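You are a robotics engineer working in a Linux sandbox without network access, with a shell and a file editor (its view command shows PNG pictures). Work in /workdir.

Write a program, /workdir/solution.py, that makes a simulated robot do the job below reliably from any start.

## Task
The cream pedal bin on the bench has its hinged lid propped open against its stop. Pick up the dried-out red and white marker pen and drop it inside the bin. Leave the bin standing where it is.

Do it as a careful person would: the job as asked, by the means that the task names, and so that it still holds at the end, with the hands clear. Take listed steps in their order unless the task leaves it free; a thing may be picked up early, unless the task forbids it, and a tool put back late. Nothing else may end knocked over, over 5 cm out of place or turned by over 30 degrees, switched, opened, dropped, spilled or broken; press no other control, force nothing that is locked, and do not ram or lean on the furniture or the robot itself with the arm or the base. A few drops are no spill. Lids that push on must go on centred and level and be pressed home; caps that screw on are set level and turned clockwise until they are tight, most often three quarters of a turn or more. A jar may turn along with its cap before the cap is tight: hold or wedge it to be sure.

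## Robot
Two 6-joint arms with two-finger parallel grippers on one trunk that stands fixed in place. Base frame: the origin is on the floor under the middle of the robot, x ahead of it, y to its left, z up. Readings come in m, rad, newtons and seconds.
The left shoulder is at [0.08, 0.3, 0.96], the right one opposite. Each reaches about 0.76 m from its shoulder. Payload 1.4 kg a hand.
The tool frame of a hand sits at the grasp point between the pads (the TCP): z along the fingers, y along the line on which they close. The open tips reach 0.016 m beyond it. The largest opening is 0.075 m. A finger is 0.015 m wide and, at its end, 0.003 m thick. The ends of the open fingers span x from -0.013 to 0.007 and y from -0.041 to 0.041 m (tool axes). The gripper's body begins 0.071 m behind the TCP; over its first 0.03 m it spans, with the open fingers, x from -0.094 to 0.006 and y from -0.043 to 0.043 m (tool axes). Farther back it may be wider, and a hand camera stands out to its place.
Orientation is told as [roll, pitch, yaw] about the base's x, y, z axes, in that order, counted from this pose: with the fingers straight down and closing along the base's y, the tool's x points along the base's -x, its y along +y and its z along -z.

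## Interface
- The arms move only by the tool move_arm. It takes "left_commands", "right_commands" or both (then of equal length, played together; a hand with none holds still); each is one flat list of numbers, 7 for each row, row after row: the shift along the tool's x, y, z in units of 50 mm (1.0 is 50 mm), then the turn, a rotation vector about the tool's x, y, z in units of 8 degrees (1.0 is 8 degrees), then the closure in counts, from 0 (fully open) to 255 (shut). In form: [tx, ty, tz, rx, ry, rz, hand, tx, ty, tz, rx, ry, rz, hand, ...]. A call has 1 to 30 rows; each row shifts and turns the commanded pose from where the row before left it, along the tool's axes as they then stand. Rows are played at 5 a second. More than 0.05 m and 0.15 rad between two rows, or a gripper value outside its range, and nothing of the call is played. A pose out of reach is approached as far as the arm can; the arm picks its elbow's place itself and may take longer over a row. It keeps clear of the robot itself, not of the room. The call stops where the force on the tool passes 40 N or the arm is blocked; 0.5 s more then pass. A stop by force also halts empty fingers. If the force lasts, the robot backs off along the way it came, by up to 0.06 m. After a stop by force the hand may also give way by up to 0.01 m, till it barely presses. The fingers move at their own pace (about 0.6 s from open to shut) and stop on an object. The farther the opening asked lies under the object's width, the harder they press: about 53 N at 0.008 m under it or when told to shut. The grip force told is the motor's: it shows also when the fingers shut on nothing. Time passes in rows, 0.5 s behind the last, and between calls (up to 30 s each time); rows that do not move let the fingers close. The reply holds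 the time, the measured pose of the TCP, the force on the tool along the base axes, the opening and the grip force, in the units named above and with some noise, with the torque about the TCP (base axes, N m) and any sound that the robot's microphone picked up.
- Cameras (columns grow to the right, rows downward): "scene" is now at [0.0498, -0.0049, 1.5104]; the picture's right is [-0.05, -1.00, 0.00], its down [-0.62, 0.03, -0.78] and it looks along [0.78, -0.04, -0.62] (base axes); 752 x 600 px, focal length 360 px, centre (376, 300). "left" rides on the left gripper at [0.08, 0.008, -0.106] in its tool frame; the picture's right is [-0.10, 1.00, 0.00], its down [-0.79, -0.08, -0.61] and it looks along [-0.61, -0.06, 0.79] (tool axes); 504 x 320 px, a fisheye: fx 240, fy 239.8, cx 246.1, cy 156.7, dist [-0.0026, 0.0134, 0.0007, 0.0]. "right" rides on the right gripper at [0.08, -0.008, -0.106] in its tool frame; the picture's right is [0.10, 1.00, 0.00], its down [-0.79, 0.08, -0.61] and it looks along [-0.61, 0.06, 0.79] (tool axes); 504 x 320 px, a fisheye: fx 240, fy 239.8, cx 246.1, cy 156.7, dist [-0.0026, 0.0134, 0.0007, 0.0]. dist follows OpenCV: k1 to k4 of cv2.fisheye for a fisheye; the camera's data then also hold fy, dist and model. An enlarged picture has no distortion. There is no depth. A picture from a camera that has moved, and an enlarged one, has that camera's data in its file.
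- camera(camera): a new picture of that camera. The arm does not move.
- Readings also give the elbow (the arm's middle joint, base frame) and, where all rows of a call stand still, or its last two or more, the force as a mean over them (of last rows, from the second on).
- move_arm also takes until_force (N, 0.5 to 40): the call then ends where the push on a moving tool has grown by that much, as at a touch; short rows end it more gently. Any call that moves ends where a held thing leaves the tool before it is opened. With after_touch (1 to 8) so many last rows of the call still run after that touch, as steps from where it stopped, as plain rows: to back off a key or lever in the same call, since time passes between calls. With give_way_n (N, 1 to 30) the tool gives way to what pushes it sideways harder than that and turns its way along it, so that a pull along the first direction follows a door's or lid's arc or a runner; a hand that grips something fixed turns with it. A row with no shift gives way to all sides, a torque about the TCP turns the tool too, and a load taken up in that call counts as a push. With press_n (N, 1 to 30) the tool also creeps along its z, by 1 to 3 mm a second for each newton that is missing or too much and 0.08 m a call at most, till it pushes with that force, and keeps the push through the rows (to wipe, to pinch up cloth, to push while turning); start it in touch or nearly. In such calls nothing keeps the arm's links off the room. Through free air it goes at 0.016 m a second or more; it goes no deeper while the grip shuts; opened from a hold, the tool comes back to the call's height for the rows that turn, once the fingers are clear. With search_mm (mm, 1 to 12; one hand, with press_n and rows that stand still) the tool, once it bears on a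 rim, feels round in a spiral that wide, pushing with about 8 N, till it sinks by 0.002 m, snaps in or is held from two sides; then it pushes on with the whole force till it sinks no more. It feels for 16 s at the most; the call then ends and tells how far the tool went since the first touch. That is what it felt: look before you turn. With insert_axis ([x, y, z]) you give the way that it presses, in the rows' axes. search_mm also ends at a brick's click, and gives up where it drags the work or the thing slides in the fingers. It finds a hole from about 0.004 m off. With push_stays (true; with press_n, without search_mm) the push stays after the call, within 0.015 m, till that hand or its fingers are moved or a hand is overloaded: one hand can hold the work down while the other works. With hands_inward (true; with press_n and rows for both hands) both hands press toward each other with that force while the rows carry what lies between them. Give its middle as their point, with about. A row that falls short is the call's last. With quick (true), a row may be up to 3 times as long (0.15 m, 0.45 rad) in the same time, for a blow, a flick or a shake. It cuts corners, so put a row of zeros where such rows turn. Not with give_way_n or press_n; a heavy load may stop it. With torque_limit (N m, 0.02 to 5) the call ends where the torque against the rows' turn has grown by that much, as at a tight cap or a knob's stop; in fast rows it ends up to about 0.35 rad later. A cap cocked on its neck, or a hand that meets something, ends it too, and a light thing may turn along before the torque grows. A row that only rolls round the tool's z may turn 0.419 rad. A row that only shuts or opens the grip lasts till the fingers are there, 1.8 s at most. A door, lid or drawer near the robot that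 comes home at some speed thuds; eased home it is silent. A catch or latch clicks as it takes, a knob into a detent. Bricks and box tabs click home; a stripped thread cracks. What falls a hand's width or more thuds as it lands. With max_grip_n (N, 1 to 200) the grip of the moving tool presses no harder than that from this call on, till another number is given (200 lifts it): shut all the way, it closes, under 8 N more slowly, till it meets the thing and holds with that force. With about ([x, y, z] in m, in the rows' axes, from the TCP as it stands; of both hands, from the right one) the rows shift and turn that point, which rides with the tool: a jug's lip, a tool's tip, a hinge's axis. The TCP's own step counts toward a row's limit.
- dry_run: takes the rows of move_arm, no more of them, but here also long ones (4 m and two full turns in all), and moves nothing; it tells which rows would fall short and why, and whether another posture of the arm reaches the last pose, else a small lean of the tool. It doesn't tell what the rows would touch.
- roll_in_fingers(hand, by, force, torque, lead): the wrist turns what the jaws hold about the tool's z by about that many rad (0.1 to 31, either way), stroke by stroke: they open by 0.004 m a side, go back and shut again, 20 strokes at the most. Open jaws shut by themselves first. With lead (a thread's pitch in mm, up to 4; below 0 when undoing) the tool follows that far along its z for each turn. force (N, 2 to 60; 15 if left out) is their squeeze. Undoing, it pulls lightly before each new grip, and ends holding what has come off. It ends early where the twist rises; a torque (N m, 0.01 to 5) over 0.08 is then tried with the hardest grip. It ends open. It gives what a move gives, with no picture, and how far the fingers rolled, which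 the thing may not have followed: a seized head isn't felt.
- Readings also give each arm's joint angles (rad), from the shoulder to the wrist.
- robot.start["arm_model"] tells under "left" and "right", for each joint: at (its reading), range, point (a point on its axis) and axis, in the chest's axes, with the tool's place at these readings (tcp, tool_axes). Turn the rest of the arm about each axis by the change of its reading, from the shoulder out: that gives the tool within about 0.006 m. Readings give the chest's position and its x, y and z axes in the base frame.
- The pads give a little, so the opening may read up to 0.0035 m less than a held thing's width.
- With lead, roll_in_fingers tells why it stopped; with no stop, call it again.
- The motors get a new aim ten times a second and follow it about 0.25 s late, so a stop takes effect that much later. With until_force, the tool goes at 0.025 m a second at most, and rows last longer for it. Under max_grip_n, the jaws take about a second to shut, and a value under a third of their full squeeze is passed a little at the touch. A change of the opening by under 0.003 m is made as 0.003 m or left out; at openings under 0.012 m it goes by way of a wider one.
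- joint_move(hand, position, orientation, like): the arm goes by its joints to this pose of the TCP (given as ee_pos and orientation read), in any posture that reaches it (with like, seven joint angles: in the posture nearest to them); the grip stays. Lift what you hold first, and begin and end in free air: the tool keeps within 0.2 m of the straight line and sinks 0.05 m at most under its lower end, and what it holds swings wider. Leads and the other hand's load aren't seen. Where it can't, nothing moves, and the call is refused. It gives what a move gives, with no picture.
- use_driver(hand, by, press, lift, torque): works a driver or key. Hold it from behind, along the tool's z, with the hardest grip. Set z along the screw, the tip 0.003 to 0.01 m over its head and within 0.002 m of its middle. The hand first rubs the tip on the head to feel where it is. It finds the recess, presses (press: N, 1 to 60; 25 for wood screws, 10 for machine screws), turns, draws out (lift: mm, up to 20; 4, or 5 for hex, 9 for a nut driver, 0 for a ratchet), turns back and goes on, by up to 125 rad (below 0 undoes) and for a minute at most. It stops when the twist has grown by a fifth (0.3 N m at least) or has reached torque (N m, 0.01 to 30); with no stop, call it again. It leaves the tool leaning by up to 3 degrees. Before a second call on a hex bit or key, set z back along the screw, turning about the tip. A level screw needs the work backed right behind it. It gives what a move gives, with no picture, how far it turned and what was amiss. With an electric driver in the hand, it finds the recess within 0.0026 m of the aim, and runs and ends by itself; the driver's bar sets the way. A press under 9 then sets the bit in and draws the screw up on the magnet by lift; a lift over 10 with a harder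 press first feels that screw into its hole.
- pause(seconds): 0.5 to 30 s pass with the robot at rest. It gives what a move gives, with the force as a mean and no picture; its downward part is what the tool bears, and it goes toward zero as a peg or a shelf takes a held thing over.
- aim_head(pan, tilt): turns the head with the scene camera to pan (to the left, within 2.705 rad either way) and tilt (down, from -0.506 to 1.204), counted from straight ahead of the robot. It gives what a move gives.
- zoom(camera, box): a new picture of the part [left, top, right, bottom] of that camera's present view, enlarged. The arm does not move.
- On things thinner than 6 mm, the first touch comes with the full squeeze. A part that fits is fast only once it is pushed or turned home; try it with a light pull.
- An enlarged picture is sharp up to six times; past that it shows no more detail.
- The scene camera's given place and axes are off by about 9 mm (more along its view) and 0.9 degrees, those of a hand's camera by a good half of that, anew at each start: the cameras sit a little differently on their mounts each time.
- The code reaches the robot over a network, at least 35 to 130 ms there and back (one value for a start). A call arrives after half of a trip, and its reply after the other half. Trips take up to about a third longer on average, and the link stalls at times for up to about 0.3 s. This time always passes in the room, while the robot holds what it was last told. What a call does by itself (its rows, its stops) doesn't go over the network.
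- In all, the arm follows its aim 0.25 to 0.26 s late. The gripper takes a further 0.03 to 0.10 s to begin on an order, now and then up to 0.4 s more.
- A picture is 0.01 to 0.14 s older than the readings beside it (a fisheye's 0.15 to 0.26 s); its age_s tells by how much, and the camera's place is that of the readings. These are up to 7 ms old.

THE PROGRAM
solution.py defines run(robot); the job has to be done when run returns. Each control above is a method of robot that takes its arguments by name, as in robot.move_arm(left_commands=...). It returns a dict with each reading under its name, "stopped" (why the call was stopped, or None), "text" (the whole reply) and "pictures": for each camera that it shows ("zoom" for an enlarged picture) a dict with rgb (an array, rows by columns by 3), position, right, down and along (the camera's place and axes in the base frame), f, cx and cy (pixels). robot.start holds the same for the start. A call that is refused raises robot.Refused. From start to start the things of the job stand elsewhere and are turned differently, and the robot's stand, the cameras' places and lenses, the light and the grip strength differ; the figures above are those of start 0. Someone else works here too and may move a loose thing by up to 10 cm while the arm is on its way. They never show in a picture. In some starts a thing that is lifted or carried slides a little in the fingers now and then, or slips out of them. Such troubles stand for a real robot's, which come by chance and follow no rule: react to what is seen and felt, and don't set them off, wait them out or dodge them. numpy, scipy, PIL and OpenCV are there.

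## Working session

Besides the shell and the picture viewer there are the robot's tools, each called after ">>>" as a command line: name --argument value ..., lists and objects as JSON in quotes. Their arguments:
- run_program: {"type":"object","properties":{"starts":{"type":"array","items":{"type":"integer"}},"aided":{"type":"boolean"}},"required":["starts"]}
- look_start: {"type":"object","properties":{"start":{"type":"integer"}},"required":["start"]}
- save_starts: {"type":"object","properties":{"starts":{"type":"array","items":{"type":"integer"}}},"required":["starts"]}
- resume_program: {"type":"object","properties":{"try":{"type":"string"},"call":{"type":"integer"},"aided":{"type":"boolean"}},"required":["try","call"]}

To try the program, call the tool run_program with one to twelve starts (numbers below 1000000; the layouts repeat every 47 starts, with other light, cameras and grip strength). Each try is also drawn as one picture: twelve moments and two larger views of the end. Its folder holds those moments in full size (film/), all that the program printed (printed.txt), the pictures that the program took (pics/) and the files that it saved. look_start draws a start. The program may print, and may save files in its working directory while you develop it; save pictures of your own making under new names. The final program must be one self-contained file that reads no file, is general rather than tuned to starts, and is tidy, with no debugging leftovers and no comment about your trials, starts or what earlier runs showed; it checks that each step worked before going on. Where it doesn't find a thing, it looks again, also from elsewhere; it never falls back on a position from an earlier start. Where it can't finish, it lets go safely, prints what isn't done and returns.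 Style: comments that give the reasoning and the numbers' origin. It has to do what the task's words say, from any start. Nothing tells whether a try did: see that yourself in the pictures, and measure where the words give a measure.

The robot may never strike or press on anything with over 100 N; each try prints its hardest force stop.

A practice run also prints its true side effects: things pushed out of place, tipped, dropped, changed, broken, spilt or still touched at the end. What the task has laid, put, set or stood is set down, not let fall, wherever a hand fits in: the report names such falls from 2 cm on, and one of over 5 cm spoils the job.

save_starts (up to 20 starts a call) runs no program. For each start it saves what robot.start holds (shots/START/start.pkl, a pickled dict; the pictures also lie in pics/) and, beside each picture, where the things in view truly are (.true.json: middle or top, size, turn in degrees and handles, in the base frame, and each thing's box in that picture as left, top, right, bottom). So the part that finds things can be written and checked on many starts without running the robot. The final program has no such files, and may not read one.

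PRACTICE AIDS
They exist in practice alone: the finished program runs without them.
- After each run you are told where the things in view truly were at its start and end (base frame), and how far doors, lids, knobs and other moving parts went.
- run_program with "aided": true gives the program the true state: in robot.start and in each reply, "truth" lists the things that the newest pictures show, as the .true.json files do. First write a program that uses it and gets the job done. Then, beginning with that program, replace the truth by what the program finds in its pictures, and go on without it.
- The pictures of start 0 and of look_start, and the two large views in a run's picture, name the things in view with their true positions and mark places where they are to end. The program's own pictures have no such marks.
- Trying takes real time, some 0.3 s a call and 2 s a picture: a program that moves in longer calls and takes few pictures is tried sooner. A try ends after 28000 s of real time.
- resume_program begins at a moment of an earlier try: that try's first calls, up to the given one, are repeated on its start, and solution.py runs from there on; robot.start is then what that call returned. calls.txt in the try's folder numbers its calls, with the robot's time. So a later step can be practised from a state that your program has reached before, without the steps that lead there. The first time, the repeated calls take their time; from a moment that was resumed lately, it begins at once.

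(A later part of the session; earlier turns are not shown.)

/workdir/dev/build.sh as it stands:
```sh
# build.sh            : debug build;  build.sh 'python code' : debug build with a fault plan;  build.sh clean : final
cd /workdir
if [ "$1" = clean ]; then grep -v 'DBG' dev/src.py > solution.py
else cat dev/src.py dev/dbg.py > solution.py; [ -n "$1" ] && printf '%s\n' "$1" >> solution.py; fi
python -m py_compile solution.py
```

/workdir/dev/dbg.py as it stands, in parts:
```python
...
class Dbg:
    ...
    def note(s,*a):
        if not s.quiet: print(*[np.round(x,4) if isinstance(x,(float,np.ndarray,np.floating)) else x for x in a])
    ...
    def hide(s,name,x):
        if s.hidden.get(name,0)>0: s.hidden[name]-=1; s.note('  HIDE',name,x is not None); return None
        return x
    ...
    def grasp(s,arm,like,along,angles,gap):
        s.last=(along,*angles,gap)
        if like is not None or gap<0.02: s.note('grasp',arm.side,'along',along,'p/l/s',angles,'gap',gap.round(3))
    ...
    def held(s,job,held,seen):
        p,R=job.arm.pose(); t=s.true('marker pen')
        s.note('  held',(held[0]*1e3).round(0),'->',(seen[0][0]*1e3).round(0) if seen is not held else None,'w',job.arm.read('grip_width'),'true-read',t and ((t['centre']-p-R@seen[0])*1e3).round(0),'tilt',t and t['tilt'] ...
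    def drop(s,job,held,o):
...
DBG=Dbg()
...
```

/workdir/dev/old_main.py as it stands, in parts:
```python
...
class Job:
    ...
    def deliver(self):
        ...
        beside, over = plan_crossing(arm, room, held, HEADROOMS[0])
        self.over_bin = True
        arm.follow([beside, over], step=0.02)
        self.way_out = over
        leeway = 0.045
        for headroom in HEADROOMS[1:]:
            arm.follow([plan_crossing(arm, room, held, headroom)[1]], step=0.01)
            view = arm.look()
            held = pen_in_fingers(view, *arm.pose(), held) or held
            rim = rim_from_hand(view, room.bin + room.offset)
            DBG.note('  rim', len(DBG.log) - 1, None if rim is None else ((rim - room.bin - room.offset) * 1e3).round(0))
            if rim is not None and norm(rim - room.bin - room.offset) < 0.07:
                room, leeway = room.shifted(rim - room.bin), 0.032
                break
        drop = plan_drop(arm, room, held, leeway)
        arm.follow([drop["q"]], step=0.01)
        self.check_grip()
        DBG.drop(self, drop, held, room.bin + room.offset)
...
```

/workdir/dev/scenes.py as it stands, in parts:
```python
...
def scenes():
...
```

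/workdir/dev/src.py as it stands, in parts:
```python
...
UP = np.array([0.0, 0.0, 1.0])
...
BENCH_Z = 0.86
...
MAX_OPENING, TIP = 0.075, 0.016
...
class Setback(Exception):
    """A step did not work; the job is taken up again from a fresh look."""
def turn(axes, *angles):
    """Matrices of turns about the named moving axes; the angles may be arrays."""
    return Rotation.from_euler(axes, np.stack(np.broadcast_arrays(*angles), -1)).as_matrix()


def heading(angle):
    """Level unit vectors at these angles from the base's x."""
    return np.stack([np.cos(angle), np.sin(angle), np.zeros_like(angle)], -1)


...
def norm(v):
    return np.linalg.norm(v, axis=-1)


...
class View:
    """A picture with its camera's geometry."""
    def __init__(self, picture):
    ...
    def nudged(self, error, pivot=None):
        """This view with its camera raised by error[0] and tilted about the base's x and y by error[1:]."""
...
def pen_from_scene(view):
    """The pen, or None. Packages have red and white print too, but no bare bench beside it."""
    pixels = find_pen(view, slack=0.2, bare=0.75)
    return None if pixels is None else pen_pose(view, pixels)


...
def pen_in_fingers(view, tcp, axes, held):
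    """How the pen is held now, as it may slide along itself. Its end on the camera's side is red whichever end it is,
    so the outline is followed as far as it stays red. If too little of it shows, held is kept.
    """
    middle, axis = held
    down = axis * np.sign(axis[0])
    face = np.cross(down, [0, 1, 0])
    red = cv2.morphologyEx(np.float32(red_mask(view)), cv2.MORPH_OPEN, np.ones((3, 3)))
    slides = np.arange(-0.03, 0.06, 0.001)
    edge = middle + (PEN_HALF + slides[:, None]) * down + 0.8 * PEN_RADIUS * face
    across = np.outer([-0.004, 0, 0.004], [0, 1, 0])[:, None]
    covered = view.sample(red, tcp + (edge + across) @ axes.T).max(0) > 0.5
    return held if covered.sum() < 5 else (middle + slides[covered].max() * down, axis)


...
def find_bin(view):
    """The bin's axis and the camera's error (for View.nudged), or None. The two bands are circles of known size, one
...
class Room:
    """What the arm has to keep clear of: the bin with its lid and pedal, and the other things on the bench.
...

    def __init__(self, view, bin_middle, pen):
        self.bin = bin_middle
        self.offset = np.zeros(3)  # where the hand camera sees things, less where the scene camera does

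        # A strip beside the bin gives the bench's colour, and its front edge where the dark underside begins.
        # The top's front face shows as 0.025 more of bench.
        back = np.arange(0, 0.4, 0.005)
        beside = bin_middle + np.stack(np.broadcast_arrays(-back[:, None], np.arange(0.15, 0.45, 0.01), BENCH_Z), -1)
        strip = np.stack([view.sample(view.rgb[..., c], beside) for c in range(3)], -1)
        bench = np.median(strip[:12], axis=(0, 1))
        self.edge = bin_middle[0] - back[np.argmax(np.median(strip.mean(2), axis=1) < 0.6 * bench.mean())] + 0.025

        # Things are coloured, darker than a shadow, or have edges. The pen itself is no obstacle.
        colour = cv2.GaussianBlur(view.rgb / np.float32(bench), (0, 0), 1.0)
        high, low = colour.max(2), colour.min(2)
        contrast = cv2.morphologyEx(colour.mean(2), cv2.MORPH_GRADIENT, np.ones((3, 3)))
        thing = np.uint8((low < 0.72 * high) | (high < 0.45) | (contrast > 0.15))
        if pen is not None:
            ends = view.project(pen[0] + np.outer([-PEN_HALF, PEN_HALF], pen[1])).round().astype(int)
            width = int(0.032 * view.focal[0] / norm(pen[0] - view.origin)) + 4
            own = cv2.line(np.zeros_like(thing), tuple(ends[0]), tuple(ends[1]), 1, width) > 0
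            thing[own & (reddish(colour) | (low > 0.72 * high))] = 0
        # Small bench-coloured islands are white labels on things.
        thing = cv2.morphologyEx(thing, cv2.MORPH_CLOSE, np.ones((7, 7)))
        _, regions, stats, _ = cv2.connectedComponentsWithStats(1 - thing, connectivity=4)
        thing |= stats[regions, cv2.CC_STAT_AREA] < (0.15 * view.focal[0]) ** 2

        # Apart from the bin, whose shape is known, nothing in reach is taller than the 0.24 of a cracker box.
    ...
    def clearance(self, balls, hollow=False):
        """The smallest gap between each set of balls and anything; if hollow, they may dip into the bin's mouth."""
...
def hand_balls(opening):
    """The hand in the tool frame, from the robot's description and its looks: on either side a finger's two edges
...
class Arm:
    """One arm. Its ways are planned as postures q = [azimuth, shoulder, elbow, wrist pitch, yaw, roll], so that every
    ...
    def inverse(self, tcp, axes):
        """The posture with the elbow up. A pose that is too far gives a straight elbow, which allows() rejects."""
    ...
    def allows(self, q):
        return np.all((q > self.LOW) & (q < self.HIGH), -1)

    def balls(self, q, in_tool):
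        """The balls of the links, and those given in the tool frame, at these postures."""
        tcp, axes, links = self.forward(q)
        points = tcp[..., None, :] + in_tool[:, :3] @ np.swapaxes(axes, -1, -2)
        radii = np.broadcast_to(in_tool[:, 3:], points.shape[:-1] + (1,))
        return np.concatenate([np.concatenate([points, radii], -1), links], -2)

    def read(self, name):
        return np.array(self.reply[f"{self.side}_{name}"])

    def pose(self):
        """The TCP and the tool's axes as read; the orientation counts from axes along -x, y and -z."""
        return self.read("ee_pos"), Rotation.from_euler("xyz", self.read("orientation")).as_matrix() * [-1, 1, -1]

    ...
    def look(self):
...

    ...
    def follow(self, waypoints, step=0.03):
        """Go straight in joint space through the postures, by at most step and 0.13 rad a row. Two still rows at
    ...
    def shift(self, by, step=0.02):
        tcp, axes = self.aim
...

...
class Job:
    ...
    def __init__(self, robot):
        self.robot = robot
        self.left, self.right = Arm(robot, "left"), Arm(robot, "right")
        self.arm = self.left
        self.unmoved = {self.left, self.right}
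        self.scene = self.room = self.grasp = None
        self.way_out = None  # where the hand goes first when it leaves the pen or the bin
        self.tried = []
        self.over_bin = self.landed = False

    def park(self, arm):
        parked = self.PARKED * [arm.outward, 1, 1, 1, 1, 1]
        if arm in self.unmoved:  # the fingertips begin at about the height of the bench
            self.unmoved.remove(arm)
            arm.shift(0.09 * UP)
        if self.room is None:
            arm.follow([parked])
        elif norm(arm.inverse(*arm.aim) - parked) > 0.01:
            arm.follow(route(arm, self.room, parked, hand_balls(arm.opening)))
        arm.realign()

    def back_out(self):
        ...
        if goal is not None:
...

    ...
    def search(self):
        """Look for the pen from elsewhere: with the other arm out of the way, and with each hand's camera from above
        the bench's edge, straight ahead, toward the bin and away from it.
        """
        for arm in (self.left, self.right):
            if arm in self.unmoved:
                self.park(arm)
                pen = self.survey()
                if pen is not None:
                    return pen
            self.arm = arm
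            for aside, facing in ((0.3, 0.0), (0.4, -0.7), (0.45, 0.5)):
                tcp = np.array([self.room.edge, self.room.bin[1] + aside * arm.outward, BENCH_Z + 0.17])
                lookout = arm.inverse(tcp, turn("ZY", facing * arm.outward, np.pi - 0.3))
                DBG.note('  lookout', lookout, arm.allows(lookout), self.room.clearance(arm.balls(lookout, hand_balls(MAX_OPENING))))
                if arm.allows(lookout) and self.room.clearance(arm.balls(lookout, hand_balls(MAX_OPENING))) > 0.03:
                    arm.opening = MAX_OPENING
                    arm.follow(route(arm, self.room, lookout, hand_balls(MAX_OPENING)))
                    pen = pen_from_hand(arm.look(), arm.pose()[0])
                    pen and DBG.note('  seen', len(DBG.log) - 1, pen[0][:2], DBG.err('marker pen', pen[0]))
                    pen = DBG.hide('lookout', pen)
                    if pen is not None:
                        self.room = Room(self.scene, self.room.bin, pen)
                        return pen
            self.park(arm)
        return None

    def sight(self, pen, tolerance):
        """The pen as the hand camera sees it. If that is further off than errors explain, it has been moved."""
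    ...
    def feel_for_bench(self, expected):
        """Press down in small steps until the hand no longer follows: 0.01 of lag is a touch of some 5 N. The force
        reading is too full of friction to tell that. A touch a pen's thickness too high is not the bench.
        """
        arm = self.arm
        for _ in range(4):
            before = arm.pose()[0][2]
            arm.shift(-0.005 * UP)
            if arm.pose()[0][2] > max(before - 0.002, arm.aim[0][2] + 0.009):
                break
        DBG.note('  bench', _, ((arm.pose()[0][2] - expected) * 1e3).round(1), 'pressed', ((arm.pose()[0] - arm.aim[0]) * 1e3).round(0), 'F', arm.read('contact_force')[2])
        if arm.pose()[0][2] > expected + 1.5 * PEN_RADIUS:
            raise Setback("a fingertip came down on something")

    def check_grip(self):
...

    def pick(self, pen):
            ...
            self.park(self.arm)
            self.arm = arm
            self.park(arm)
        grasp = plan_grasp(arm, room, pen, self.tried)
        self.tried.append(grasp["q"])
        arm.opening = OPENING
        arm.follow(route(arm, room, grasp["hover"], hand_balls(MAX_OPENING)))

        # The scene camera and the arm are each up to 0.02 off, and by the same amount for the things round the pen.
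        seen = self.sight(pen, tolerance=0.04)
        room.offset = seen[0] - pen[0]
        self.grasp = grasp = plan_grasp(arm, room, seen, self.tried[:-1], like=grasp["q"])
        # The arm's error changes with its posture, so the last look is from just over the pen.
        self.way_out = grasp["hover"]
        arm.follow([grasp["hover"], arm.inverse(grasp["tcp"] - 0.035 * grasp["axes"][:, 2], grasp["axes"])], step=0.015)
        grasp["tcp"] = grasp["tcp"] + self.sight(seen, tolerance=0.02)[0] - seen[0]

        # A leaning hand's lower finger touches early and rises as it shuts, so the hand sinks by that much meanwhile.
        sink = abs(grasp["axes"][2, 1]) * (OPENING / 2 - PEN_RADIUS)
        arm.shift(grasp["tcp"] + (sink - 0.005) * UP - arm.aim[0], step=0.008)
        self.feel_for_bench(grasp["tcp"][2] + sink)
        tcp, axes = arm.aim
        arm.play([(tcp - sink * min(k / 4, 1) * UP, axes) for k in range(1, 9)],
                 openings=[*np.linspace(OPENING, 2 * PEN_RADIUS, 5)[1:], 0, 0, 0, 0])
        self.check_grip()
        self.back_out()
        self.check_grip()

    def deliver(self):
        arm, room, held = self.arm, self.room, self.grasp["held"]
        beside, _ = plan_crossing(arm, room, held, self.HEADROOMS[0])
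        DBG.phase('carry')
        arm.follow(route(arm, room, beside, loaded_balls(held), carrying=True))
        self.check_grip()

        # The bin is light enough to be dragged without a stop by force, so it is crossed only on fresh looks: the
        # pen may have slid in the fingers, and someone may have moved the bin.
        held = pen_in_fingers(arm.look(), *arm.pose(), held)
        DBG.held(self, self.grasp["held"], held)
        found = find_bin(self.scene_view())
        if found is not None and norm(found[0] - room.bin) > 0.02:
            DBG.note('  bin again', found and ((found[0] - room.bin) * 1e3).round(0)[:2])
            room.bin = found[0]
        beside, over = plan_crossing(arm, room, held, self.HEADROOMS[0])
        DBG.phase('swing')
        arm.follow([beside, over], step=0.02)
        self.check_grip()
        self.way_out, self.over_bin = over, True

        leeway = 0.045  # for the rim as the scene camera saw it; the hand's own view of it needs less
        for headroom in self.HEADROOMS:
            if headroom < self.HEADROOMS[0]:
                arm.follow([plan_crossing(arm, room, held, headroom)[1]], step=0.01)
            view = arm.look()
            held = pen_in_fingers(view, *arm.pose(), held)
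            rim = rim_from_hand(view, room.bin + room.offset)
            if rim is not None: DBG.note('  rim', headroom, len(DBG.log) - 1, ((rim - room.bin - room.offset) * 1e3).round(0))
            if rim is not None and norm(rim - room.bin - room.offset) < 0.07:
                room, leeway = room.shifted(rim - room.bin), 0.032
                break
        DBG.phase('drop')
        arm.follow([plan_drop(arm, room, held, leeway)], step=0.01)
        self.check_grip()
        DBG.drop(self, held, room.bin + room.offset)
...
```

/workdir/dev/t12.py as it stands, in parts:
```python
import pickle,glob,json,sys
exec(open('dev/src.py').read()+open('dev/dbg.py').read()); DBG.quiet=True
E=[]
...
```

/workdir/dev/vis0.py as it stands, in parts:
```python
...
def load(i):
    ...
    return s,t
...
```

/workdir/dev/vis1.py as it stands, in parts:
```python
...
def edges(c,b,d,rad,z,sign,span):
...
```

```bash
cd /workdir; python - <<'E'
s=open('dev/src.py').read()
def rep(a,b):
    global s
    assert s.count(a)==1,(s.count(a),a)
    s=s.replace(a,b)
rep('''    """How the pen is held now, as it may slide along itself. Its end on the camera's side is red whichever end it is,
    so the outline is followed as far as it stays red. If too little of it shows, held is kept.
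''','''    """How the pen is held now, as it may slide along itself, or None if hardly any of it sticks out on the camera's
    side. That end is red whichever end it is, so the outline is followed as far as it stays red.
''')
rep("    return held if covered.sum() < 5 else","    return None if covered.sum() < 5 else")
rep("held = pen_in_fingers(arm.look(), *arm.pose(), held)\n","held = pen_in_fingers(arm.look(), *arm.pose(), held) or held\n")
rep("held = pen_in_fingers(view, *arm.pose(), held)\n","held = pen_in_fingers(view, *arm.pose(), held) or held\n")
rep('''        self.check_grip()
        self.back_out()
        self.check_grip()
''','''        self.check_grip()
        self.back_out()
        self.check_grip()
        # A pen held by its very end swings round and may drop on the way. The picture may deceive, though, so it is
        # laid back for that only while there are attempts to spare.
        held = pen_in_fingers(arm.look(), *arm.pose(), grasp["held"])
        held = DBG.hide('held', held)
        DBG.held(self, grasp["held"], held)
        if held is None and len(self.tried) < self.ATTEMPTS / 2:
            raise Setback("the pen is held by its very end")
''')
rep('''        """Press down in small steps until the hand no longer follows: 0.01 of lag is a touch of some 5 N. The force
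        reading is too full of friction to tell that. A touch a pen's thickness too high is not the bench.
        """''','''        """Press down in small steps until the hand no longer follows: 0.01 of lag is a touch of some 5 N. The force
        reading is too full of friction to tell that. A touch a pen's thickness too high is not the bench, and with
        none the fingers are past the bench's edge, so the readings have to do.
        """''')
rep('''                break
        DBG.note('  bench\'''','''                break
        else:
            arm.shift((expected - 0.005 - arm.aim[0][2]) * UP)
        DBG.note('  bench\'''')
rep('''        # The scene camera and the arm are each up to 0.02 off, and by the same amount for the things round the pen.
        seen = self.sight(pen, tolerance=0.04)
''','''        # The scene camera and the arm are each some 0.02 off, and by the same amount for the things round the pen.
        # Where two surveys in turn agree, the pen has not been moved, and a larger difference is their error too.
        before, self.surveyed = self.surveyed, pen[0]
        seen = self.sight(pen, tolerance=0.07 if norm(pen[0] - before) < 0.01 else 0.04)
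''')
rep('''        self.tried = []
''','''        self.tried = []  # the postures of the grasps so far
        self.surveyed = np.full(3, np.inf)  # where the pen was last looked for
''')
rep('''        """Look for the pen from elsewhere: with the other arm out of the way, and with each hand's camera from above
        the bench's edge, straight ahead, toward the bin and away from it.
        """''','''        """Look for the pen from elsewhere: with the other arm out of the way, and with each hand's camera from about
        over the bench's edge, toward the bin, ahead and outward. From there it sees the bench from its edge on.
        """''')
rep('''            for aside, facing in ((0.3, 0.0), (0.4, -0.7), (0.45, 0.5)):
                tcp = np.array([self.room.edge, self.room.bin[1] + aside * arm.outward, BENCH_Z + 0.17])
                lookout = arm.inverse(tcp, turn("ZY", facing * arm.outward, np.pi - 0.3))
''','''            for azimuth in np.array([-0.3, 0.1, 0.5]) * arm.outward:
                tcp = np.r_[(arm.base + 0.42 * heading(azimuth))[:2], BENCH_Z + 0.17]
                lookout = arm.inverse(tcp, turn("ZY", azimuth, np.pi - 0.45))
''')
rep("if arm.allows(lookout) and self.room.clearance(","if self.room.clearance(")
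open('dev/src.py','w').write(s)
d=open('dev/dbg.py').read()
d=d.replace("""(seen[0][0]*1e3).round(0) if seen is not held else None,'w',job.arm.read('grip_width'),'true-read',t and ((t['centre']-p-R@seen[0])*1e3).round(0),'tilt',t and t['tilt'],round(np.degrees(np.arcsin(abs(R[2]@seen[1])))))""","""(seen[0][0]*1e3).round(0) if seen is not held and seen is not None else None,'w',job.arm.read('grip_width'),'true-read',t and ((t['centre']-p-R@(seen or held)[0])*1e3).round(0))""")
open('dev/dbg.py','w').write(d)
E
cat > dev/t13.py <<'E'
import pickle
exec(open('dev/src.py').read()+open('dev/dbg.py').read())
S=pickle.load(open('dev/scenes.pkl','rb'))
for i,(s,pic,t) in sorted(S.items()):
    v=View(pic); b,e=find_bin(v); v=v.nudged(e); room=Room(v,b,pen_from_scene(v))
    class R: start=s
    out=[]
    for side in ('left','right'):
        arm=Arm(R,side)
        for azimuth in np.array([-0.3, 0.1, 0.5]) * arm.outward:
            tcp = np.r_[(arm.base + 0.42 * heading(azimuth))[:2], BENCH_Z + 0.17]
            q = arm.inverse(tcp, turn("ZY", azimuth, np.pi - 0.45))
            assert arm.allows(q),q
            out.append(room.clearance(arm.balls(q,hand_balls(MAX_OPENING))))
    print(i,round(room.edge,3),np.round(out,3))
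print(q)
E
python dev/t13.py
```

```text
0 0.503 [0.121 0.126 0.198 0.034 0.005 0.102]
1 0.424 [-0.036  0.067  0.086  0.008 -0.015 -0.002]
2 0.466 [ 0.095  0.088  0.175 -0.005 -0.004  0.061]
3 0.504 [ 0.122  0.121  0.198  0.036 -0.004  0.091]
4 0.411 [ 0.07   0.054  0.127 -0.071 -0.015  0.03 ]
5 0.532 [0.17  0.151 0.254 0.037 0.037 0.121]
6 0.466 [ 0.097  0.092  0.178 -0.005 -0.004  0.078]
7 0.371 [ 0.083  0.047  0.166 -0.096 -0.009  0.048]
8 0.5 [ 0.11   0.111  0.197 -0.019  0.005  0.107]
9 0.455 [ 0.108  0.087  0.156 -0.031 -0.011  0.057]
10 0.425 [ 0.066  0.063  0.136 -0.036 -0.015  0.016]
11 0.518 [ 0.153  0.134  0.247 -0.012  0.031  0.105]
12 0.462 [ 0.103  0.081  0.21  -0.02  -0.007  0.05 ]
13 0.532 [0.142 0.151 0.223 0.053 0.029 0.111]
14 0.513 [0.102 0.121 0.234 0.021 0.004 0.098]
15 0.416 [ 0.061  0.055  0.137 -0.037 -0.012  0.03 ]
16 0.459 [ 0.109  0.081  0.202 -0.02  -0.009  0.057]
17 0.479 [ 0.064  0.099  0.152  0.032 -0.009  0.033]
18 0.512 [0.161 0.132 0.233 0.027 0.002 0.094]
19 0.458 [ 0.12   0.084  0.19  -0.017 -0.009  0.047]
20 0.472 [ 0.105  0.091  0.209 -0.018 -0.008  0.069]
21 0.463 [ 0.12   0.091  0.207 -0.015 -0.009  0.04 ]
22 0.439 [ 0.073  0.095  0.226 -0.052 -0.01   0.021]
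25 0.514 [0.058 0.121 0.201 0.057 0.002 0.05 ]
27 0.407 [ 0.065  0.082  0.218 -0.085 -0.008  0.057]
31 0.509 [0.131 0.13  0.256 0.017 0.004 0.111]
32 0.516 [0.127 0.13  0.205 0.041 0.023 0.105]
35 0.519 [0.153 0.13  0.24  0.031 0.016 0.11 ]
[-0.5     0.3455  1.237   1.109   0.      0.    ]
```

```bash
cd /workdir; python - <<'E'
s=open('dev/src.py').read()
def rep(a,b):
    global s
    assert s.count(a)==1,(s.count(a),a)
    s=s.replace(a,b)
rep('''        """Look for the pen from elsewhere: with the other arm out of the way, and with each hand's camera from about
        over the bench's edge, toward the bin, ahead and outward. From there it sees the bench from its edge on.
        """''','''        """Look for the pen from elsewhere: with the other arm out of the way, and with each hand's camera toward the
        bin, ahead and outward. From a little before and above the bench's edge, it sees all of the bench in reach.
        """''')
rep('''            for azimuth in np.array([-0.3, 0.1, 0.5]) * arm.outward:
                tcp = np.r_[(arm.base + 0.42 * heading(azimuth))[:2], BENCH_Z + 0.17]
                lookout = arm.inverse(tcp, turn("ZY", azimuth, np.pi - 0.45))
''','''            for azimuth in np.array([-0.3, 0.1, 0.5]) * arm.outward:
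                tcp = arm.base + (self.room.edge - 0.1) * heading(azimuth)
                lookout = arm.inverse(np.r_[tcp[:2], BENCH_Z + 0.17], turn("ZY", azimuth, np.pi - 0.45))
''')
rep("if self.room.clearance(","if arm.allows(lookout) and self.room.clearance(")
open('dev/src.py','w').write(s)
E
sh dev/build.sh '
def _p(s):
    k=int(s.rng.integers(1000))
    s.hidden={"pen":2,"lookout":6,"bin":2,"held":1}
DBG.plan=_p'
```

```text
(no output)
```

>>> run_program --starts '[54]' --aided true

```text
start 54: the program ran to its end; ended at 35 s after 24 calls; force stops 0; side effects: none; picture: runs/022_start54/film.png
truly, at the start (base frame, m): marker pen middle [0.462, 0.076, 0.869], turned 7.0 degrees; pedal bin middle [0.521, -0.125, 1.032], turned -90.0 degrees; rubber stamp middle [0.481, 0.295, 0.899], turned -90.0 degrees; pedal middle [0.371, -0.125, 0.899], turned to -0.0 degrees (shut 0.0, open 6.0); cash drawer middle [0.517, 0.12, 0.749], slid to 0.0 (shut 0.0, open 0.27); butter cracker box middle [0.678, 0.357, 0.966], turned 84.0 degrees; chicken cracker box middle [0.674, 0.155, 0.927], turned 95.0 degrees; flap middle [0.674, 0.155, 0.994], turned to -0.0 degrees (shut 0.0, open 170.0); flap middle [0.678, 0.357, 1.072], turned to -0.0 degrees (shut 0.0, open 170.0); graham cracker box middle [0.768, 0.327, 0.955], turned 94.0 degrees; saltine cracker box middle [0.716, 0.509, 0.983], turned -89.0 degrees; flap middle [0.768, 0.327, 1.05], turned to -0.0 degrees (shut 0.0, open 170.0); coin middle [0.67, -0.11, 0.861], turned 60.0 degrees; left bench cupboard door middle [0.399, -0.341, 0.486], turned to 0.0 degrees (shut 0.0, open 108.0); stock card middle [0.725, -0.36, 0.86], turned -93.0 degrees; top bench drawer unit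 drawer middle [0.608, 0.64, 0.736], slid to 0.0 (shut 0.0, open 0.495)
truly, at the end (base frame, m): marker pen middle [0.462, 0.076, 0.869], turned 7.0 degrees; pedal bin middle [0.521, -0.125, 1.032], turned -90.0 degrees; rubber stamp middle [0.481, 0.295, 0.899], turned -90.0 degrees; bench scale tare button middle [0.664, -0.605, 0.879], slid to -0.0 (shut 0.0, open 0.002); saltine cracker box middle [0.716, 0.509, 0.983], turned -89.0 degrees; top bench drawer unit drawer middle [0.608, 0.64, 0.736], slid to 0.0 (shut 0.0, open 0.495); butter cracker box middle [0.678, 0.357, 0.966], turned 84.0 degrees; flap middle [0.678, 0.357, 1.072], turned to -0.0 degrees (shut 0.0, open 170.0); flap middle [0.716, 0.509, 1.107], turned to -0.0 degrees (shut 0.0, open 170.0); clip middle [0.712, -0.665, 0.928], turned to 0.0 degrees (shut 0.0, open 100.0); pedal middle [0.371, -0.125, 0.899], turned to -0.0 degrees (shut 0.0, open 6.0)
truly, parts that move: pedal turns from 0 (shut) to 6 (open) degrees: -0 at the start, -0 to -0 on the way, -0 at the end; cash drawer slides from 0 (shut) to 270 (open) mm: 0 at the start, 0 to 0 on the way, 0 at the end; flap turns from 0 (shut) to 170 (open) degrees: -0 at the start, -0 to -0 on the way, -0 at the end; flap turns from 0 (shut) to 170 (open) degrees: -0 at the start, -0 to -0 on the way, -0 at the end; flap turns from 0 (shut) to 170 (open) degrees: -0 at the start, -0 to -0 on the way, -0 at the end; left bench cupboard door turns from 0 (shut) to 108 (open) degrees: 0 at the start, 0 to 0 on the way, 0 at the end; top bench drawer unit drawer slides from 0 (shut) to 495 (open) mm: 0 at the start, 0 to 0 on the way, 0 at the end; flap turns from 0 (shut) to 170 (open) degrees: -0 at the start, -0 to -0 on the way, -0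 at the end
  HIDE bin True
  HIDE bin True
  HIDE pen True
  lookout [-0.3    -0.2621  1.8714  1.0823  0.      0.    ] True 0.1099
  seen 12 [0.4689 0.0656] [  7. -10.]
  HIDE lookout True
  lookout [ 0.1    -0.2621  1.8714  1.0823  0.      0.    ] True 0.1235
  seen 14 [0.4697 0.0817] [8. 6.]
  HIDE lookout True
  lookout [ 0.5    -0.2621  1.8714  1.0823  0.      0.    ] True 0.1705
  HIDE lookout False
  lookout [ 0.3    -0.2621  1.8714  1.0823  0.      0.    ] True 0.0308
  seen 19 [0.4608 0.068 ] [-1. -8.]
  HIDE lookout True
  lookout [-0.1    -0.2621  1.8714  1.0823  0.      0.    ] True 0.0776
  seen 21 [0.4577 0.0683] [-4. -8.]
  HIDE lookout True
  lookout [-0.5    -0.2621  1.8714  1.0823  0.      0.    ] True 0.1886
  HIDE lookout False
Not done: the pen has not been put in the bin; it is nowhere to be seen.
```

```bash
cd /workdir; sh dev/build.sh '
def _p(s):
    s.hidden={"pen":2,"held":1}
DBG.plan=_p
_d=Job.deliver
def _first(self):
    Job.deliver=_d
    arm,room=self.arm,self.room
    for x,y,yaw in ((0.05,-0.2,-1.0),(0.04,-0.18,-1.0),(0.03,-0.16,-1.0),(0.03,-0.14,-1.2)):
        try:
            g=plan_grasp(arm,room,(np.array([room.edge+x,room.bin[1]+y,PEN_Z]),heading(np.array(yaw))),[]); break
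        except Setback as w: print("  no",w); g=None
    if g is None: return _d(self)
    print("  PLACE",g["tcp"])
    arm.follow(route(arm,room,g["hover"],loaded_balls(self.grasp["held"])))
    self.way_out=g["hover"]; arm.shift(g["tcp"]+0.015*UP-arm.aim[0],step=0.008); arm.let_go()
    raise Setback("placed on the right")
Job.deliver=_first'
```

```text
(no output)
```

>>> run_program --starts '[54,62]' --aided true

```text
start 54: the program ran to its end; ended at 123 s after 64 calls; force stops 0; side effects: marker on the floor; marker was dropped, not set down; picture: runs/023_start54/film.png
truly, at the start (base frame, m): marker pen middle [0.462, 0.076, 0.869], turned 7.0 degrees; pedal bin middle [0.521, -0.125, 1.032], turned -90.0 degrees; rubber stamp middle [0.481, 0.295, 0.899], turned -90.0 degrees; pedal middle [0.371, -0.125, 0.899], turned to -0.0 degrees (shut 0.0, open 6.0); cash drawer middle [0.517, 0.12, 0.749], slid to 0.0 (shut 0.0, open 0.27); butter cracker box middle [0.678, 0.357, 0.966], turned 84.0 degrees; chicken cracker box middle [0.674, 0.155, 0.927], turned 95.0 degrees; flap middle [0.674, 0.155, 0.994], turned to -0.0 degrees (shut 0.0, open 170.0); flap middle [0.678, 0.357, 1.072], turned to -0.0 degrees (shut 0.0, open 170.0); graham cracker box middle [0.768, 0.327, 0.955], turned 94.0 degrees; saltine cracker box middle [0.716, 0.509, 0.983], turned -89.0 degrees; flap middle [0.768, 0.327, 1.05], turned to -0.0 degrees (shut 0.0, open 170.0); coin middle [0.67, -0.11, 0.861], turned 60.0 degrees; left bench cupboard door middle [0.399, -0.341, 0.486], turned to 0.0 degrees (shut 0.0, open 108.0); stock card middle [0.725, -0.36, 0.86], turned -93.0 degrees; top bench drawer unit drawer middle [0.608, 0.64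, 0.736], slid to 0.0 (shut 0.0, open 0.495)
truly, at the end (base frame, m): marker pen middle [0.325, -0.234, 0.008], turned 101.0 degrees; pedal bin middle [0.521, -0.125, 1.032], turned -90.0 degrees; rubber stamp middle [0.481, 0.295, 0.899], turned -90.0 degrees; bench scale tare button middle [0.664, -0.605, 0.879], slid to -0.0 (shut 0.0, open 0.002); clip middle [0.712, -0.665, 0.928], turned to 0.0 degrees (shut 0.0, open 100.0); saltine cracker box middle [0.716, 0.509, 0.983], turned -89.0 degrees; top bench drawer unit drawer middle [0.608, 0.64, 0.736], slid to 0.0 (shut 0.0, open 0.495); flap middle [0.678, 0.357, 1.072], turned to -0.0 degrees (shut 0.0, open 170.0); pedal middle [0.371, -0.125, 0.899], turned to -0.0 degrees (shut 0.0, open 6.0); butter cracker box middle [0.678, 0.357, 0.966], turned 84.0 degrees
truly, parts that move: pedal turns from 0 (shut) to 6 (open) degrees: -0 at the start, -0 to -0 on the way, -0 at the end; cash drawer slides from 0 (shut) to 270 (open) mm: 0 at the start, 0 to 0 on the way, 0 at the end; flap turns from 0 (shut) to 170 (open) degrees: -0 at the start, -0 to -0 on the way, -0 at the end; flap turns from 0 (shut) to 170 (open) degrees: -0 at the start, -0 to -0 on the way, -0 at the end; flap turns from 0 (shut) to 170 (open) degrees: -0 at the start, -0 to -0 on the way, -0 at the end; left bench cupboard door turns from 0 (shut) to 108 (open) degrees: 0 at the start, 0 to 0 on the way, -0 at the end; top bench drawer unit drawer slides from 0 (shut) to 495 (open) mm: 0 at the start, 0 to 0 on the way, 0 at the end; flap turns from 0 (shut) to 170 (open) degrees: -0 at the start, -0 to -0 on the way, -0 at the end
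  HIDE pen True
  lookout [-0.3    -0.2582  1.8685  1.0812  0.      0.    ] True 0.116
  seen 5 [0.4689 0.0652] [  7. -11.]
Starting afresh: there is no room for the hand at the pen.
  HIDE pen True
  lookout [-0.3    -0.2576  1.8681  1.0811  0.      0.    ] True 0.1158
  seen 9 [0.4688 0.065 ] [  7. -11.]
Starting afresh: there is no room for the hand at the pen.
survey [-6.  9.] pen [0.4599 0.0867] [-2. 11.]
grasp left along -0.03 p/l/s [ 0. -9.  0.] gap 0.036
  bench 0 0.9 pressed [ 2.  1. 11.] F 5.8
  HIDE held True
  held [-30.  -0.   9.] -> None w 0.0158 true-read [-4.  6. -3.]
Starting afresh: the pen is held by its very end.
survey [-6.  9.] pen [0.4599 0.0888] [-2. 11.]
grasp left along -0.03 p/l/s [15. -9.  0.] gap 0.035
  bench 0 2.6 pressed [ 1. -1. 13.] F 6.1
  held [-29.   0.  19.] -> -24.0 w 0.0158 true-read [ 2.  9. -4.]
  no there is no room for the hand at the pen
  no there is no room for the hand at the pen
grasp left along -0.03 p/l/s [40. 18.  0.] gap 0.006
  PLACE [ 0.3692 -0.2436  0.8815]
  route gap 0.0019 ends 0.0389 0.0019
   79.2 ['heard: thud']
Starting afresh: placed on the right.
  lookout [-0.3    -0.2577  1.8682  1.0811  0.      0.    ] True 0.1392
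  lookout [ 0.1    -0.2577  1.8682  1.0811  0.      0.    ] True 0.1315
  lookout [ 0.5    -0.2577  1.8682  1.0811  0.      0.    ] True 0.1797
  route gap -0.013 ends -0.013 0.0576
  lookout [ 0.3    -0.2561  1.867   1.0807  0.      0.    ] True 0.0356
  lookout [-0.1    -0.2561  1.867   1.0807  0.      0.    ] True 0.0823
  lookout [-0.5    -0.2561  1.867   1.0807  0.      0.    ] True 0.1779
Not done: the pen has not been put in the bin; it is nowhere to be seen.

start 62: the program ran to its end; ended at 140 s after 77 calls; force stops 0; side effects: marker on the floor; marker was dropped, not set down; picture: runs/023_start62/film.png
truly, at the start (base frame, m): marker pen middle [0.527, 0.135, 0.869], turned 0.0 degrees; pedal bin middle [0.571, -0.075, 1.032], turned -90.0 degrees; rubber stamp middle [0.531, 0.345, 0.899], turned -90.0 degrees; pedal middle [0.421, -0.075, 0.899], turned to -0.0 degrees (shut 0.0, open 6.0); cash drawer middle [0.567, 0.17, 0.749], slid to 0.0 (shut 0.0, open 0.27); chicken cracker box middle [0.724, 0.205, 0.927], turned 95.0 degrees; butter cracker box middle [0.728, 0.407, 0.966], turned 84.0 degrees; flap middle [0.724, 0.205, 0.994], turned to -0.0 degrees (shut 0.0, open 170.0); stock card middle [0.775, -0.31, 0.86], turned -93.0 degrees; flap middle [0.728, 0.407, 1.072], turned to -0.0 degrees (shut 0.0, open 170.0); left bench cupboard door middle [0.449, -0.291, 0.486], turned to 0.0 degrees (shut 0.0, open 108.0); bench scale tare button middle [0.714, -0.555, 0.879], slid to -0.0 (shut 0.0, open 0.002); graham cracker box middle [0.818, 0.377, 0.955], turned 94.0 degrees
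truly, at the end (base frame, m): marker pen middle [0.365, -0.194, 0.008], turned -23.0 degrees; pedal bin middle [0.571, -0.075, 1.032], turned -90.0 degrees; rubber stamp middle [0.531, 0.345, 0.899], turned -90.0 degrees; bench scale tare button middle [0.714, -0.555, 0.879], slid to -0.0 (shut 0.0, open 0.002)
truly, parts that move: pedal turns from 0 (shut) to 6 (open) degrees: -0 at the start, -0 to -0 on the way, -0 at the end; cash drawer slides from 0 (shut) to 270 (open) mm: 0 at the start, 0 to 0 on the way, 0 at the end; flap turns from 0 (shut) to 170 (open) degrees: -0 at the start, -0 to -0 on the way, -0 at the end; flap turns from 0 (shut) to 170 (open) degrees: -0 at the start, -0 to -0 on the way, -0 at the end; left bench cupboard door turns from 0 (shut) to 108 (open) degrees: 0 at the start, 0 to 0 on the way, 0 at the end; bench scale tare button slides from 0 (shut) to 2 (open) mm: -0 at the start, -0 to -0 on the way, -0 at the end; flap turns from 0 (shut) to 170 (open) degrees: -0 at the start, -0 to -0 on the way, -0 at the end; clear key slides from 0 (shut) to 3 (open) mm: -0 at the start, -0 to -0 on the way, -0 at the end
  HIDE pen True
  lookout [-0.3    -0.0151  1.6606  1.0461  0.      0.    ] True 0.1272
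  seen 5 [0.5226 0.1484] [-4. 13.]
grasp left along -0.03 p/l/s [ 5. -6.  0.] gap 0.052
  bench 1 -0.6 pressed [ 1.  1. 14.] F 7.6
  HIDE held True
  held [-30.  -0.  12.] -> None w 0.0155 true-read [ 2. -7. -1.]
Starting afresh: the pen is held by its very end.
  HIDE pen True
  lookout [-0.3    -0.0156  1.6611  1.0461  0.      0.    ] True 0.1204
  seen 23 [0.522  0.1514] [-4. 13.]
grasp left along -0.03 p/l/s [15. -3.  0.] gap 0.045
  bench 2 -3.9 pressed [ 1. -1. 16.] F 6.9
  t 57.6 pos [0.469  0.1515 0.9441] err [ 0.5  2.7 -6.9] [ 0.4  0.8 -0.3] F [-0.6  0.3 -2.4] w 0.0 stopped in row 8 (left hand): the held thing left the tool; the commanded pose is now the measured one ['stopped in row 8 (left hand): the held thing left the tool; the commanded pose is now the measured one']
Starting afresh: the arm was stopped (stopped in row 8 (left hand): the held thing left the tool; the commanded pose is now the measured one).
  before realign [-0.4    -1.5288 -3.0653]
  realign [-0.3    -1.0288 -3.0653] None
survey [9. 5.] pen [0.5166 0.1517] [13.  8.]
grasp left along -0.03 p/l/s [20. -3.  0.] gap 0.05
  bench 1 -5.6 pressed [ 1. -1.  9.] F 4.7
  held [-28.   0.  21.] -> -30.0 w 0.0155 true-read [ 5. -6.  5.]
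  no there is no room for the hand at the pen
grasp left along -0.03 p/l/s [40. 24.  0.] gap 0.004
  PLACE [ 0.4423 -0.2177  0.882 ]
  route gap -0.015 ends 0.0543 -0.015
Starting afresh: placed on the right.
   97.2 ['heard: thud']
  lookout [-0.3    -0.0155  1.661   1.0461  0.      0.    ] True 0.1409
  lookout [ 0.1    -0.0155  1.661   1.0461  0.      0.    ] True 0.1317
  lookout [ 0.5    -0.0155  1.661   1.0461  0.      0.    ] True 0.1741
  route gap -0.015 ends -0.015 0.054
  lookout [ 0.3    -0.0148  1.6603  1.0461  0.      0.    ] True 0.052
  lookout [-0.1    -0.0148  1.6603  1.0461  0.      0.    ] True 0.1244
  lookout [-0.5    -0.0148  1.6603  1.0461  0.      0.    ] True 0.2003
Not done: the pen has not been put in the bin; it is nowhere to be seen.
```

```bash
cd /workdir; python - <<'E'
s=open('dev/src.py').read()
def rep(a,b):
    global s
    assert s.count(a)==1,(s.count(a),a)
    s=s.replace(a,b)
rep("    def __init__(self, view, bin_middle, pen):","    def __init__(self, view, bin_middle, pen, doubt=0.0):")
rep("""        # Things are coloured, darker than a shadow, or have edges. The pen itself is no obstacle.
""","""        # Things are coloured, darker than a shadow, or have edges. The pen itself and its shadow are no obstacle;
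        # doubt is how far from the given place they may show.
""")
rep("width = int(0.032 * view.focal[0]","width = int(2 * (0.016 + doubt) * view.focal[0]")
rep("self.room = Room(self.scene, self.room.bin, pen)","self.room = Room(self.scene, self.room.bin, pen, doubt=0.03)")
rep("""        if arm in self.unmoved:  # the fingertips begin at about the height of the bench
            self.unmoved.remove(arm)
            arm.shift(0.09 * UP)
        if self.room is None:
            arm.follow([parked])
""","""        first = arm in self.unmoved
        if first:  # the fingertips begin near the bench's edge and at about its height
            self.unmoved.remove(arm)
            arm.shift(0.09 * UP)
        if first or self.room is None:
            arm.follow([parked])
""")
open('dev/src.py','w').write(s)
E
sh dev/build.sh '
def _p(s):
    s.hidden={"pen":1}
DBG.plan=_p
_pd=plan_drop
def plan_drop(arm,room,held,leeway):
    global plan_drop
    plan_drop=_pd
    q=arm.inverse(*arm.aim); tcp,axes=arm.aim
    arm.follow([arm.inverse(tcp+0.05*UP,axes)] if arm.allows(arm.inverse(tcp+0.05*UP,axes)) else [q])
    best=None
    for dx in np.arange(0.02,-0.12,-0.01):
        for pitch in (0,0.2,0.4):
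            t=np.r_[room.bin[0]+dx,room.bin[1]-0.185,RIM_Z+0.1]; az=bearing(t-arm.base)
            g=arm.inverse(t,turn("ZY",az,np.pi/2-pitch))
            if best is None and arm.allows(g): best=g; print("  PLACE",t)
    return best if best is not None else _pd(arm,room,held,leeway)'
```

```text
(no output)
```

>>> run_program --starts '[54,74]' --aided true

```text
start 54: the program ran to its end; ended at 78 s after 45 calls; force stops 0; side effects: none; picture: runs/024_start54/film.png
truly, at the start (base frame, m): marker pen middle [0.462, 0.076, 0.869], turned 7.0 degrees; pedal bin middle [0.521, -0.125, 1.032], turned -90.0 degrees; rubber stamp middle [0.481, 0.295, 0.899], turned -90.0 degrees; pedal middle [0.371, -0.125, 0.899], turned to -0.0 degrees (shut 0.0, open 6.0); cash drawer middle [0.517, 0.12, 0.749], slid to 0.0 (shut 0.0, open 0.27); butter cracker box middle [0.678, 0.357, 0.966], turned 84.0 degrees; chicken cracker box middle [0.674, 0.155, 0.927], turned 95.0 degrees; flap middle [0.674, 0.155, 0.994], turned to -0.0 degrees (shut 0.0, open 170.0); flap middle [0.678, 0.357, 1.072], turned to -0.0 degrees (shut 0.0, open 170.0); graham cracker box middle [0.768, 0.327, 0.955], turned 94.0 degrees; saltine cracker box middle [0.716, 0.509, 0.983], turned -89.0 degrees; flap middle [0.768, 0.327, 1.05], turned to -0.0 degrees (shut 0.0, open 170.0); coin middle [0.67, -0.11, 0.861], turned 60.0 degrees; left bench cupboard door middle [0.399, -0.341, 0.486], turned to 0.0 degrees (shut 0.0, open 108.0); stock card middle [0.725, -0.36, 0.86], turned -93.0 degrees; top bench drawer unit drawer middle [0.608, 0.64, 0.736], slid to 0.0 (shut 0.0, open 0.495)
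truly, at the end (base frame, m): pedal bin middle [0.521, -0.125, 1.032], turned -90.0 degrees; pedal middle [0.371, -0.125, 0.899], turned to -0.0 degrees (shut 0.0, open 6.0); rubber stamp middle [0.481, 0.295, 0.899], turned -90.0 degrees; saltine cracker box middle [0.716, 0.509, 0.983], turned -89.0 degrees; butter cracker box middle [0.678, 0.357, 0.966], turned 84.0 degrees; left bench cupboard door middle [0.399, -0.341, 0.486], turned to 0.0 degrees (shut 0.0, open 108.0); top bench drawer unit drawer middle [0.608, 0.64, 0.736], slid to 0.0 (shut 0.0, open 0.495); flap middle [0.678, 0.357, 1.072], turned to -0.0 degrees (shut 0.0, open 170.0); stock card middle [0.725, -0.36, 0.86], turned -93.0 degrees
truly, parts that move: pedal turns from 0 (shut) to 6 (open) degrees: -0 at the start, -0 to -0 on the way, -0 at the end; cash drawer slides from 0 (shut) to 270 (open) mm: 0 at the start, 0 to 0 on the way, 0 at the end; flap turns from 0 (shut) to 170 (open) degrees: -0 at the start, -0 to -0 on the way, -0 at the end; flap turns from 0 (shut) to 170 (open) degrees: -0 at the start, -0 to -0 on the way, -0 at the end; flap turns from 0 (shut) to 170 (open) degrees: -0 at the start, -0 to -0 on the way, -0 at the end; left bench cupboard door turns from 0 (shut) to 108 (open) degrees: 0 at the start, 0 to 0 on the way, 0 at the end; top bench drawer unit drawer slides from 0 (shut) to 495 (open) mm: 0 at the start, 0 to 0 on the way, 0 at the end; flap turns from 0 (shut) to 170 (open) degrees: -0 at the start, -0 to -0 on the way, -0 at the end
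  HIDE pen True
  lookout [-0.3    -0.2586  1.8689  1.0814  0.      0.    ] True 0.116
  seen 5 [0.4692 0.0651] [  7. -11.]
grasp left along -0.03 p/l/s [  5. -15.   0.] gap 0.032
  by cap
  sight 9 [ 0.4524 -0.0072] moved [-58.  50.]
Starting afresh: the pen is no longer where it was seen.
survey [-6.  9.] pen [0.5211 0.0247] [-3. 10.]
grasp left along -0.03 p/l/s [ 40. -33. -10.] gap 0.0
grasp left along -0.03 p/l/s [ 40. -36. -10.] gap 0.001
  by cap
  sight 16 [ 0.5939 -0.0116] moved [  7. -15.]
Starting afresh: the pen is no longer where it was seen.
survey [-6.  9.] pen [0.521  0.0247] [-3. 10.]
grasp left along -0.03 p/l/s [ 35. -36. -20.] gap 0.001
grasp left along -0.03 p/l/s [ 35. -33. -20.] gap 0.0
  bench 0 8.3 pressed [-0.  8. 18.] F 7.4
  held [-25.   0.  37.] -> -9.0 w 0.0151 true-read [  9.   3. -15.]
  held [-25.   0.  37.] -> -10.0 w 0.0151 true-read [ 16.   0. -15.]
  rim 0.045 35 [ 5.  1. 18.]
drop D 0.637 margin 0.058 gap 0.031 above 0.044 roll/pitch [  0. -10.]
  DROP true r,z 0.001 1.239 true-est [ 10.   2. -15.]
   67.6 ['heard: thud']
The pen is in the bin.

start 74: the program ran to its end; ended at 59 s after 37 calls; force stops 0; side effects: none; picture: runs/024_start74/film.png
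truly, at the start (base frame, m): marker pen middle [0.512, 0.01, 0.869], turned -2.0 degrees; pedal bin middle [0.543, -0.166, 1.032], turned -98.0 degrees; rubber stamp middle [0.531, 0.245, 0.899], turned -90.0 degrees; pedal middle [0.394, -0.145, 0.899], turned to -0.0 degrees (shut 0.0, open 6.0); cash drawer middle [0.567, 0.07, 0.749], slid to 0.0 (shut 0.0, open 0.27); butter cracker box middle [0.728, 0.307, 0.966], turned 84.0 degrees; flap middle [0.728, 0.307, 1.072], turned to -0.0 degrees (shut 0.0, open 170.0); chicken cracker box middle [0.724, 0.105, 0.927], turned 95.0 degrees; flap middle [0.724, 0.105, 0.994], turned to -0.0 degrees (shut 0.0, open 170.0); saltine cracker box middle [0.766, 0.459, 0.983], turned -89.0 degrees; top bench drawer unit drawer middle [0.658, 0.59, 0.736], slid to 0.0 (shut 0.0, open 0.495); graham cracker box middle [0.818, 0.277, 0.955], turned 94.0 degrees; ink pad lid middle [0.733, -0.275, 0.876], turned to -0.0 degrees (shut 0.0, open 180.0); ink pad middle [0.734, -0.275, 0.865], turned -90.0 degrees; left bench cupboard door middle [0.449, -0.391, 0.486], turned to 0.0 degrees (shut 0.0, open 108.0); coin middle [0.72, -0.16, 0.861], turned 60.0 degrees
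truly, at the end (base frame, m): pedal bin middle [0.543, -0.166, 1.032], turned -98.0 degrees; pedal middle [0.394, -0.145, 0.899], turned to -0.0 degrees (shut 0.0, open 6.0); rubber stamp middle [0.531, 0.245, 0.899], turned -90.0 degrees; left bench cupboard door middle [0.449, -0.391, 0.486], turned to 0.0 degrees (shut 0.0, open 108.0); top bench drawer unit drawer middle [0.658, 0.59, 0.736], slid to 0.0 (shut 0.0, open 0.495)
truly, parts that move: pedal turns from 0 (shut) to 6 (open) degrees: -0 at the start, -0 to -0 on the way, -0 at the end; cash drawer slides from 0 (shut) to 270 (open) mm: 0 at the start, 0 to 0 on the way, 0 at the end; flap turns from 0 (shut) to 170 (open) degrees: -0 at the start, -0 to -0 on the way, -0 at the end; flap turns from 0 (shut) to 170 (open) degrees: -0 at the start, -0 to -0 on the way, -0 at the end; top bench drawer unit drawer slides from 0 (shut) to 495 (open) mm: 0 at the start, 0 to 0 on the way, 0 at the end; ink pad lid turns from 0 (shut) to 180 (open) degrees: -0 at the start, -0 to -0 on the way, -0 at the end; left bench cupboard door turns from 0 (shut) to 108 (open) degrees: 0 at the start, 0 to 0 on the way, 0 at the end; flap turns from 0 (shut) to 170 (open) degrees: -0 at the start, -0 to -0 on the way, -0 at the end
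  HIDE pen True
  lookout [-0.3    -0.0378  1.6826  1.0467  0.      0.    ] True 0.1384
  lookout [ 0.1    -0.0378  1.6826  1.0467  0.      0.    ] True 0.1472
  seen 7 [ 0.5184 -0.0127] [  6. -23.]
grasp left along -0.03 p/l/s [ 40. -15. -10.] gap 0.013
grasp left along -0.03 p/l/s [ 40. -15. -10.] gap 0.015
  bench 2 -8.2 pressed [ 1. -1. 12.] F 5.6
  held [-23.  -0.  36.] -> -28.0 w 0.0154 true-read [-6. -2.  6.]
  held [-23.  -0.  36.] -> -29.0 w 0.0154 true-read [-12.  -1.   6.]
  rim 0.025 27 [  8. -28. -11.]
drop D 0.683 margin 0.059 gap 0.031 above 0.054 roll/pitch [ 0.  -7.5]
  DROP true r,z 0.007 1.261 true-est [ 5. -8. -8.]
   48.7 ['heard: thud']
The pen is in the bin.
```

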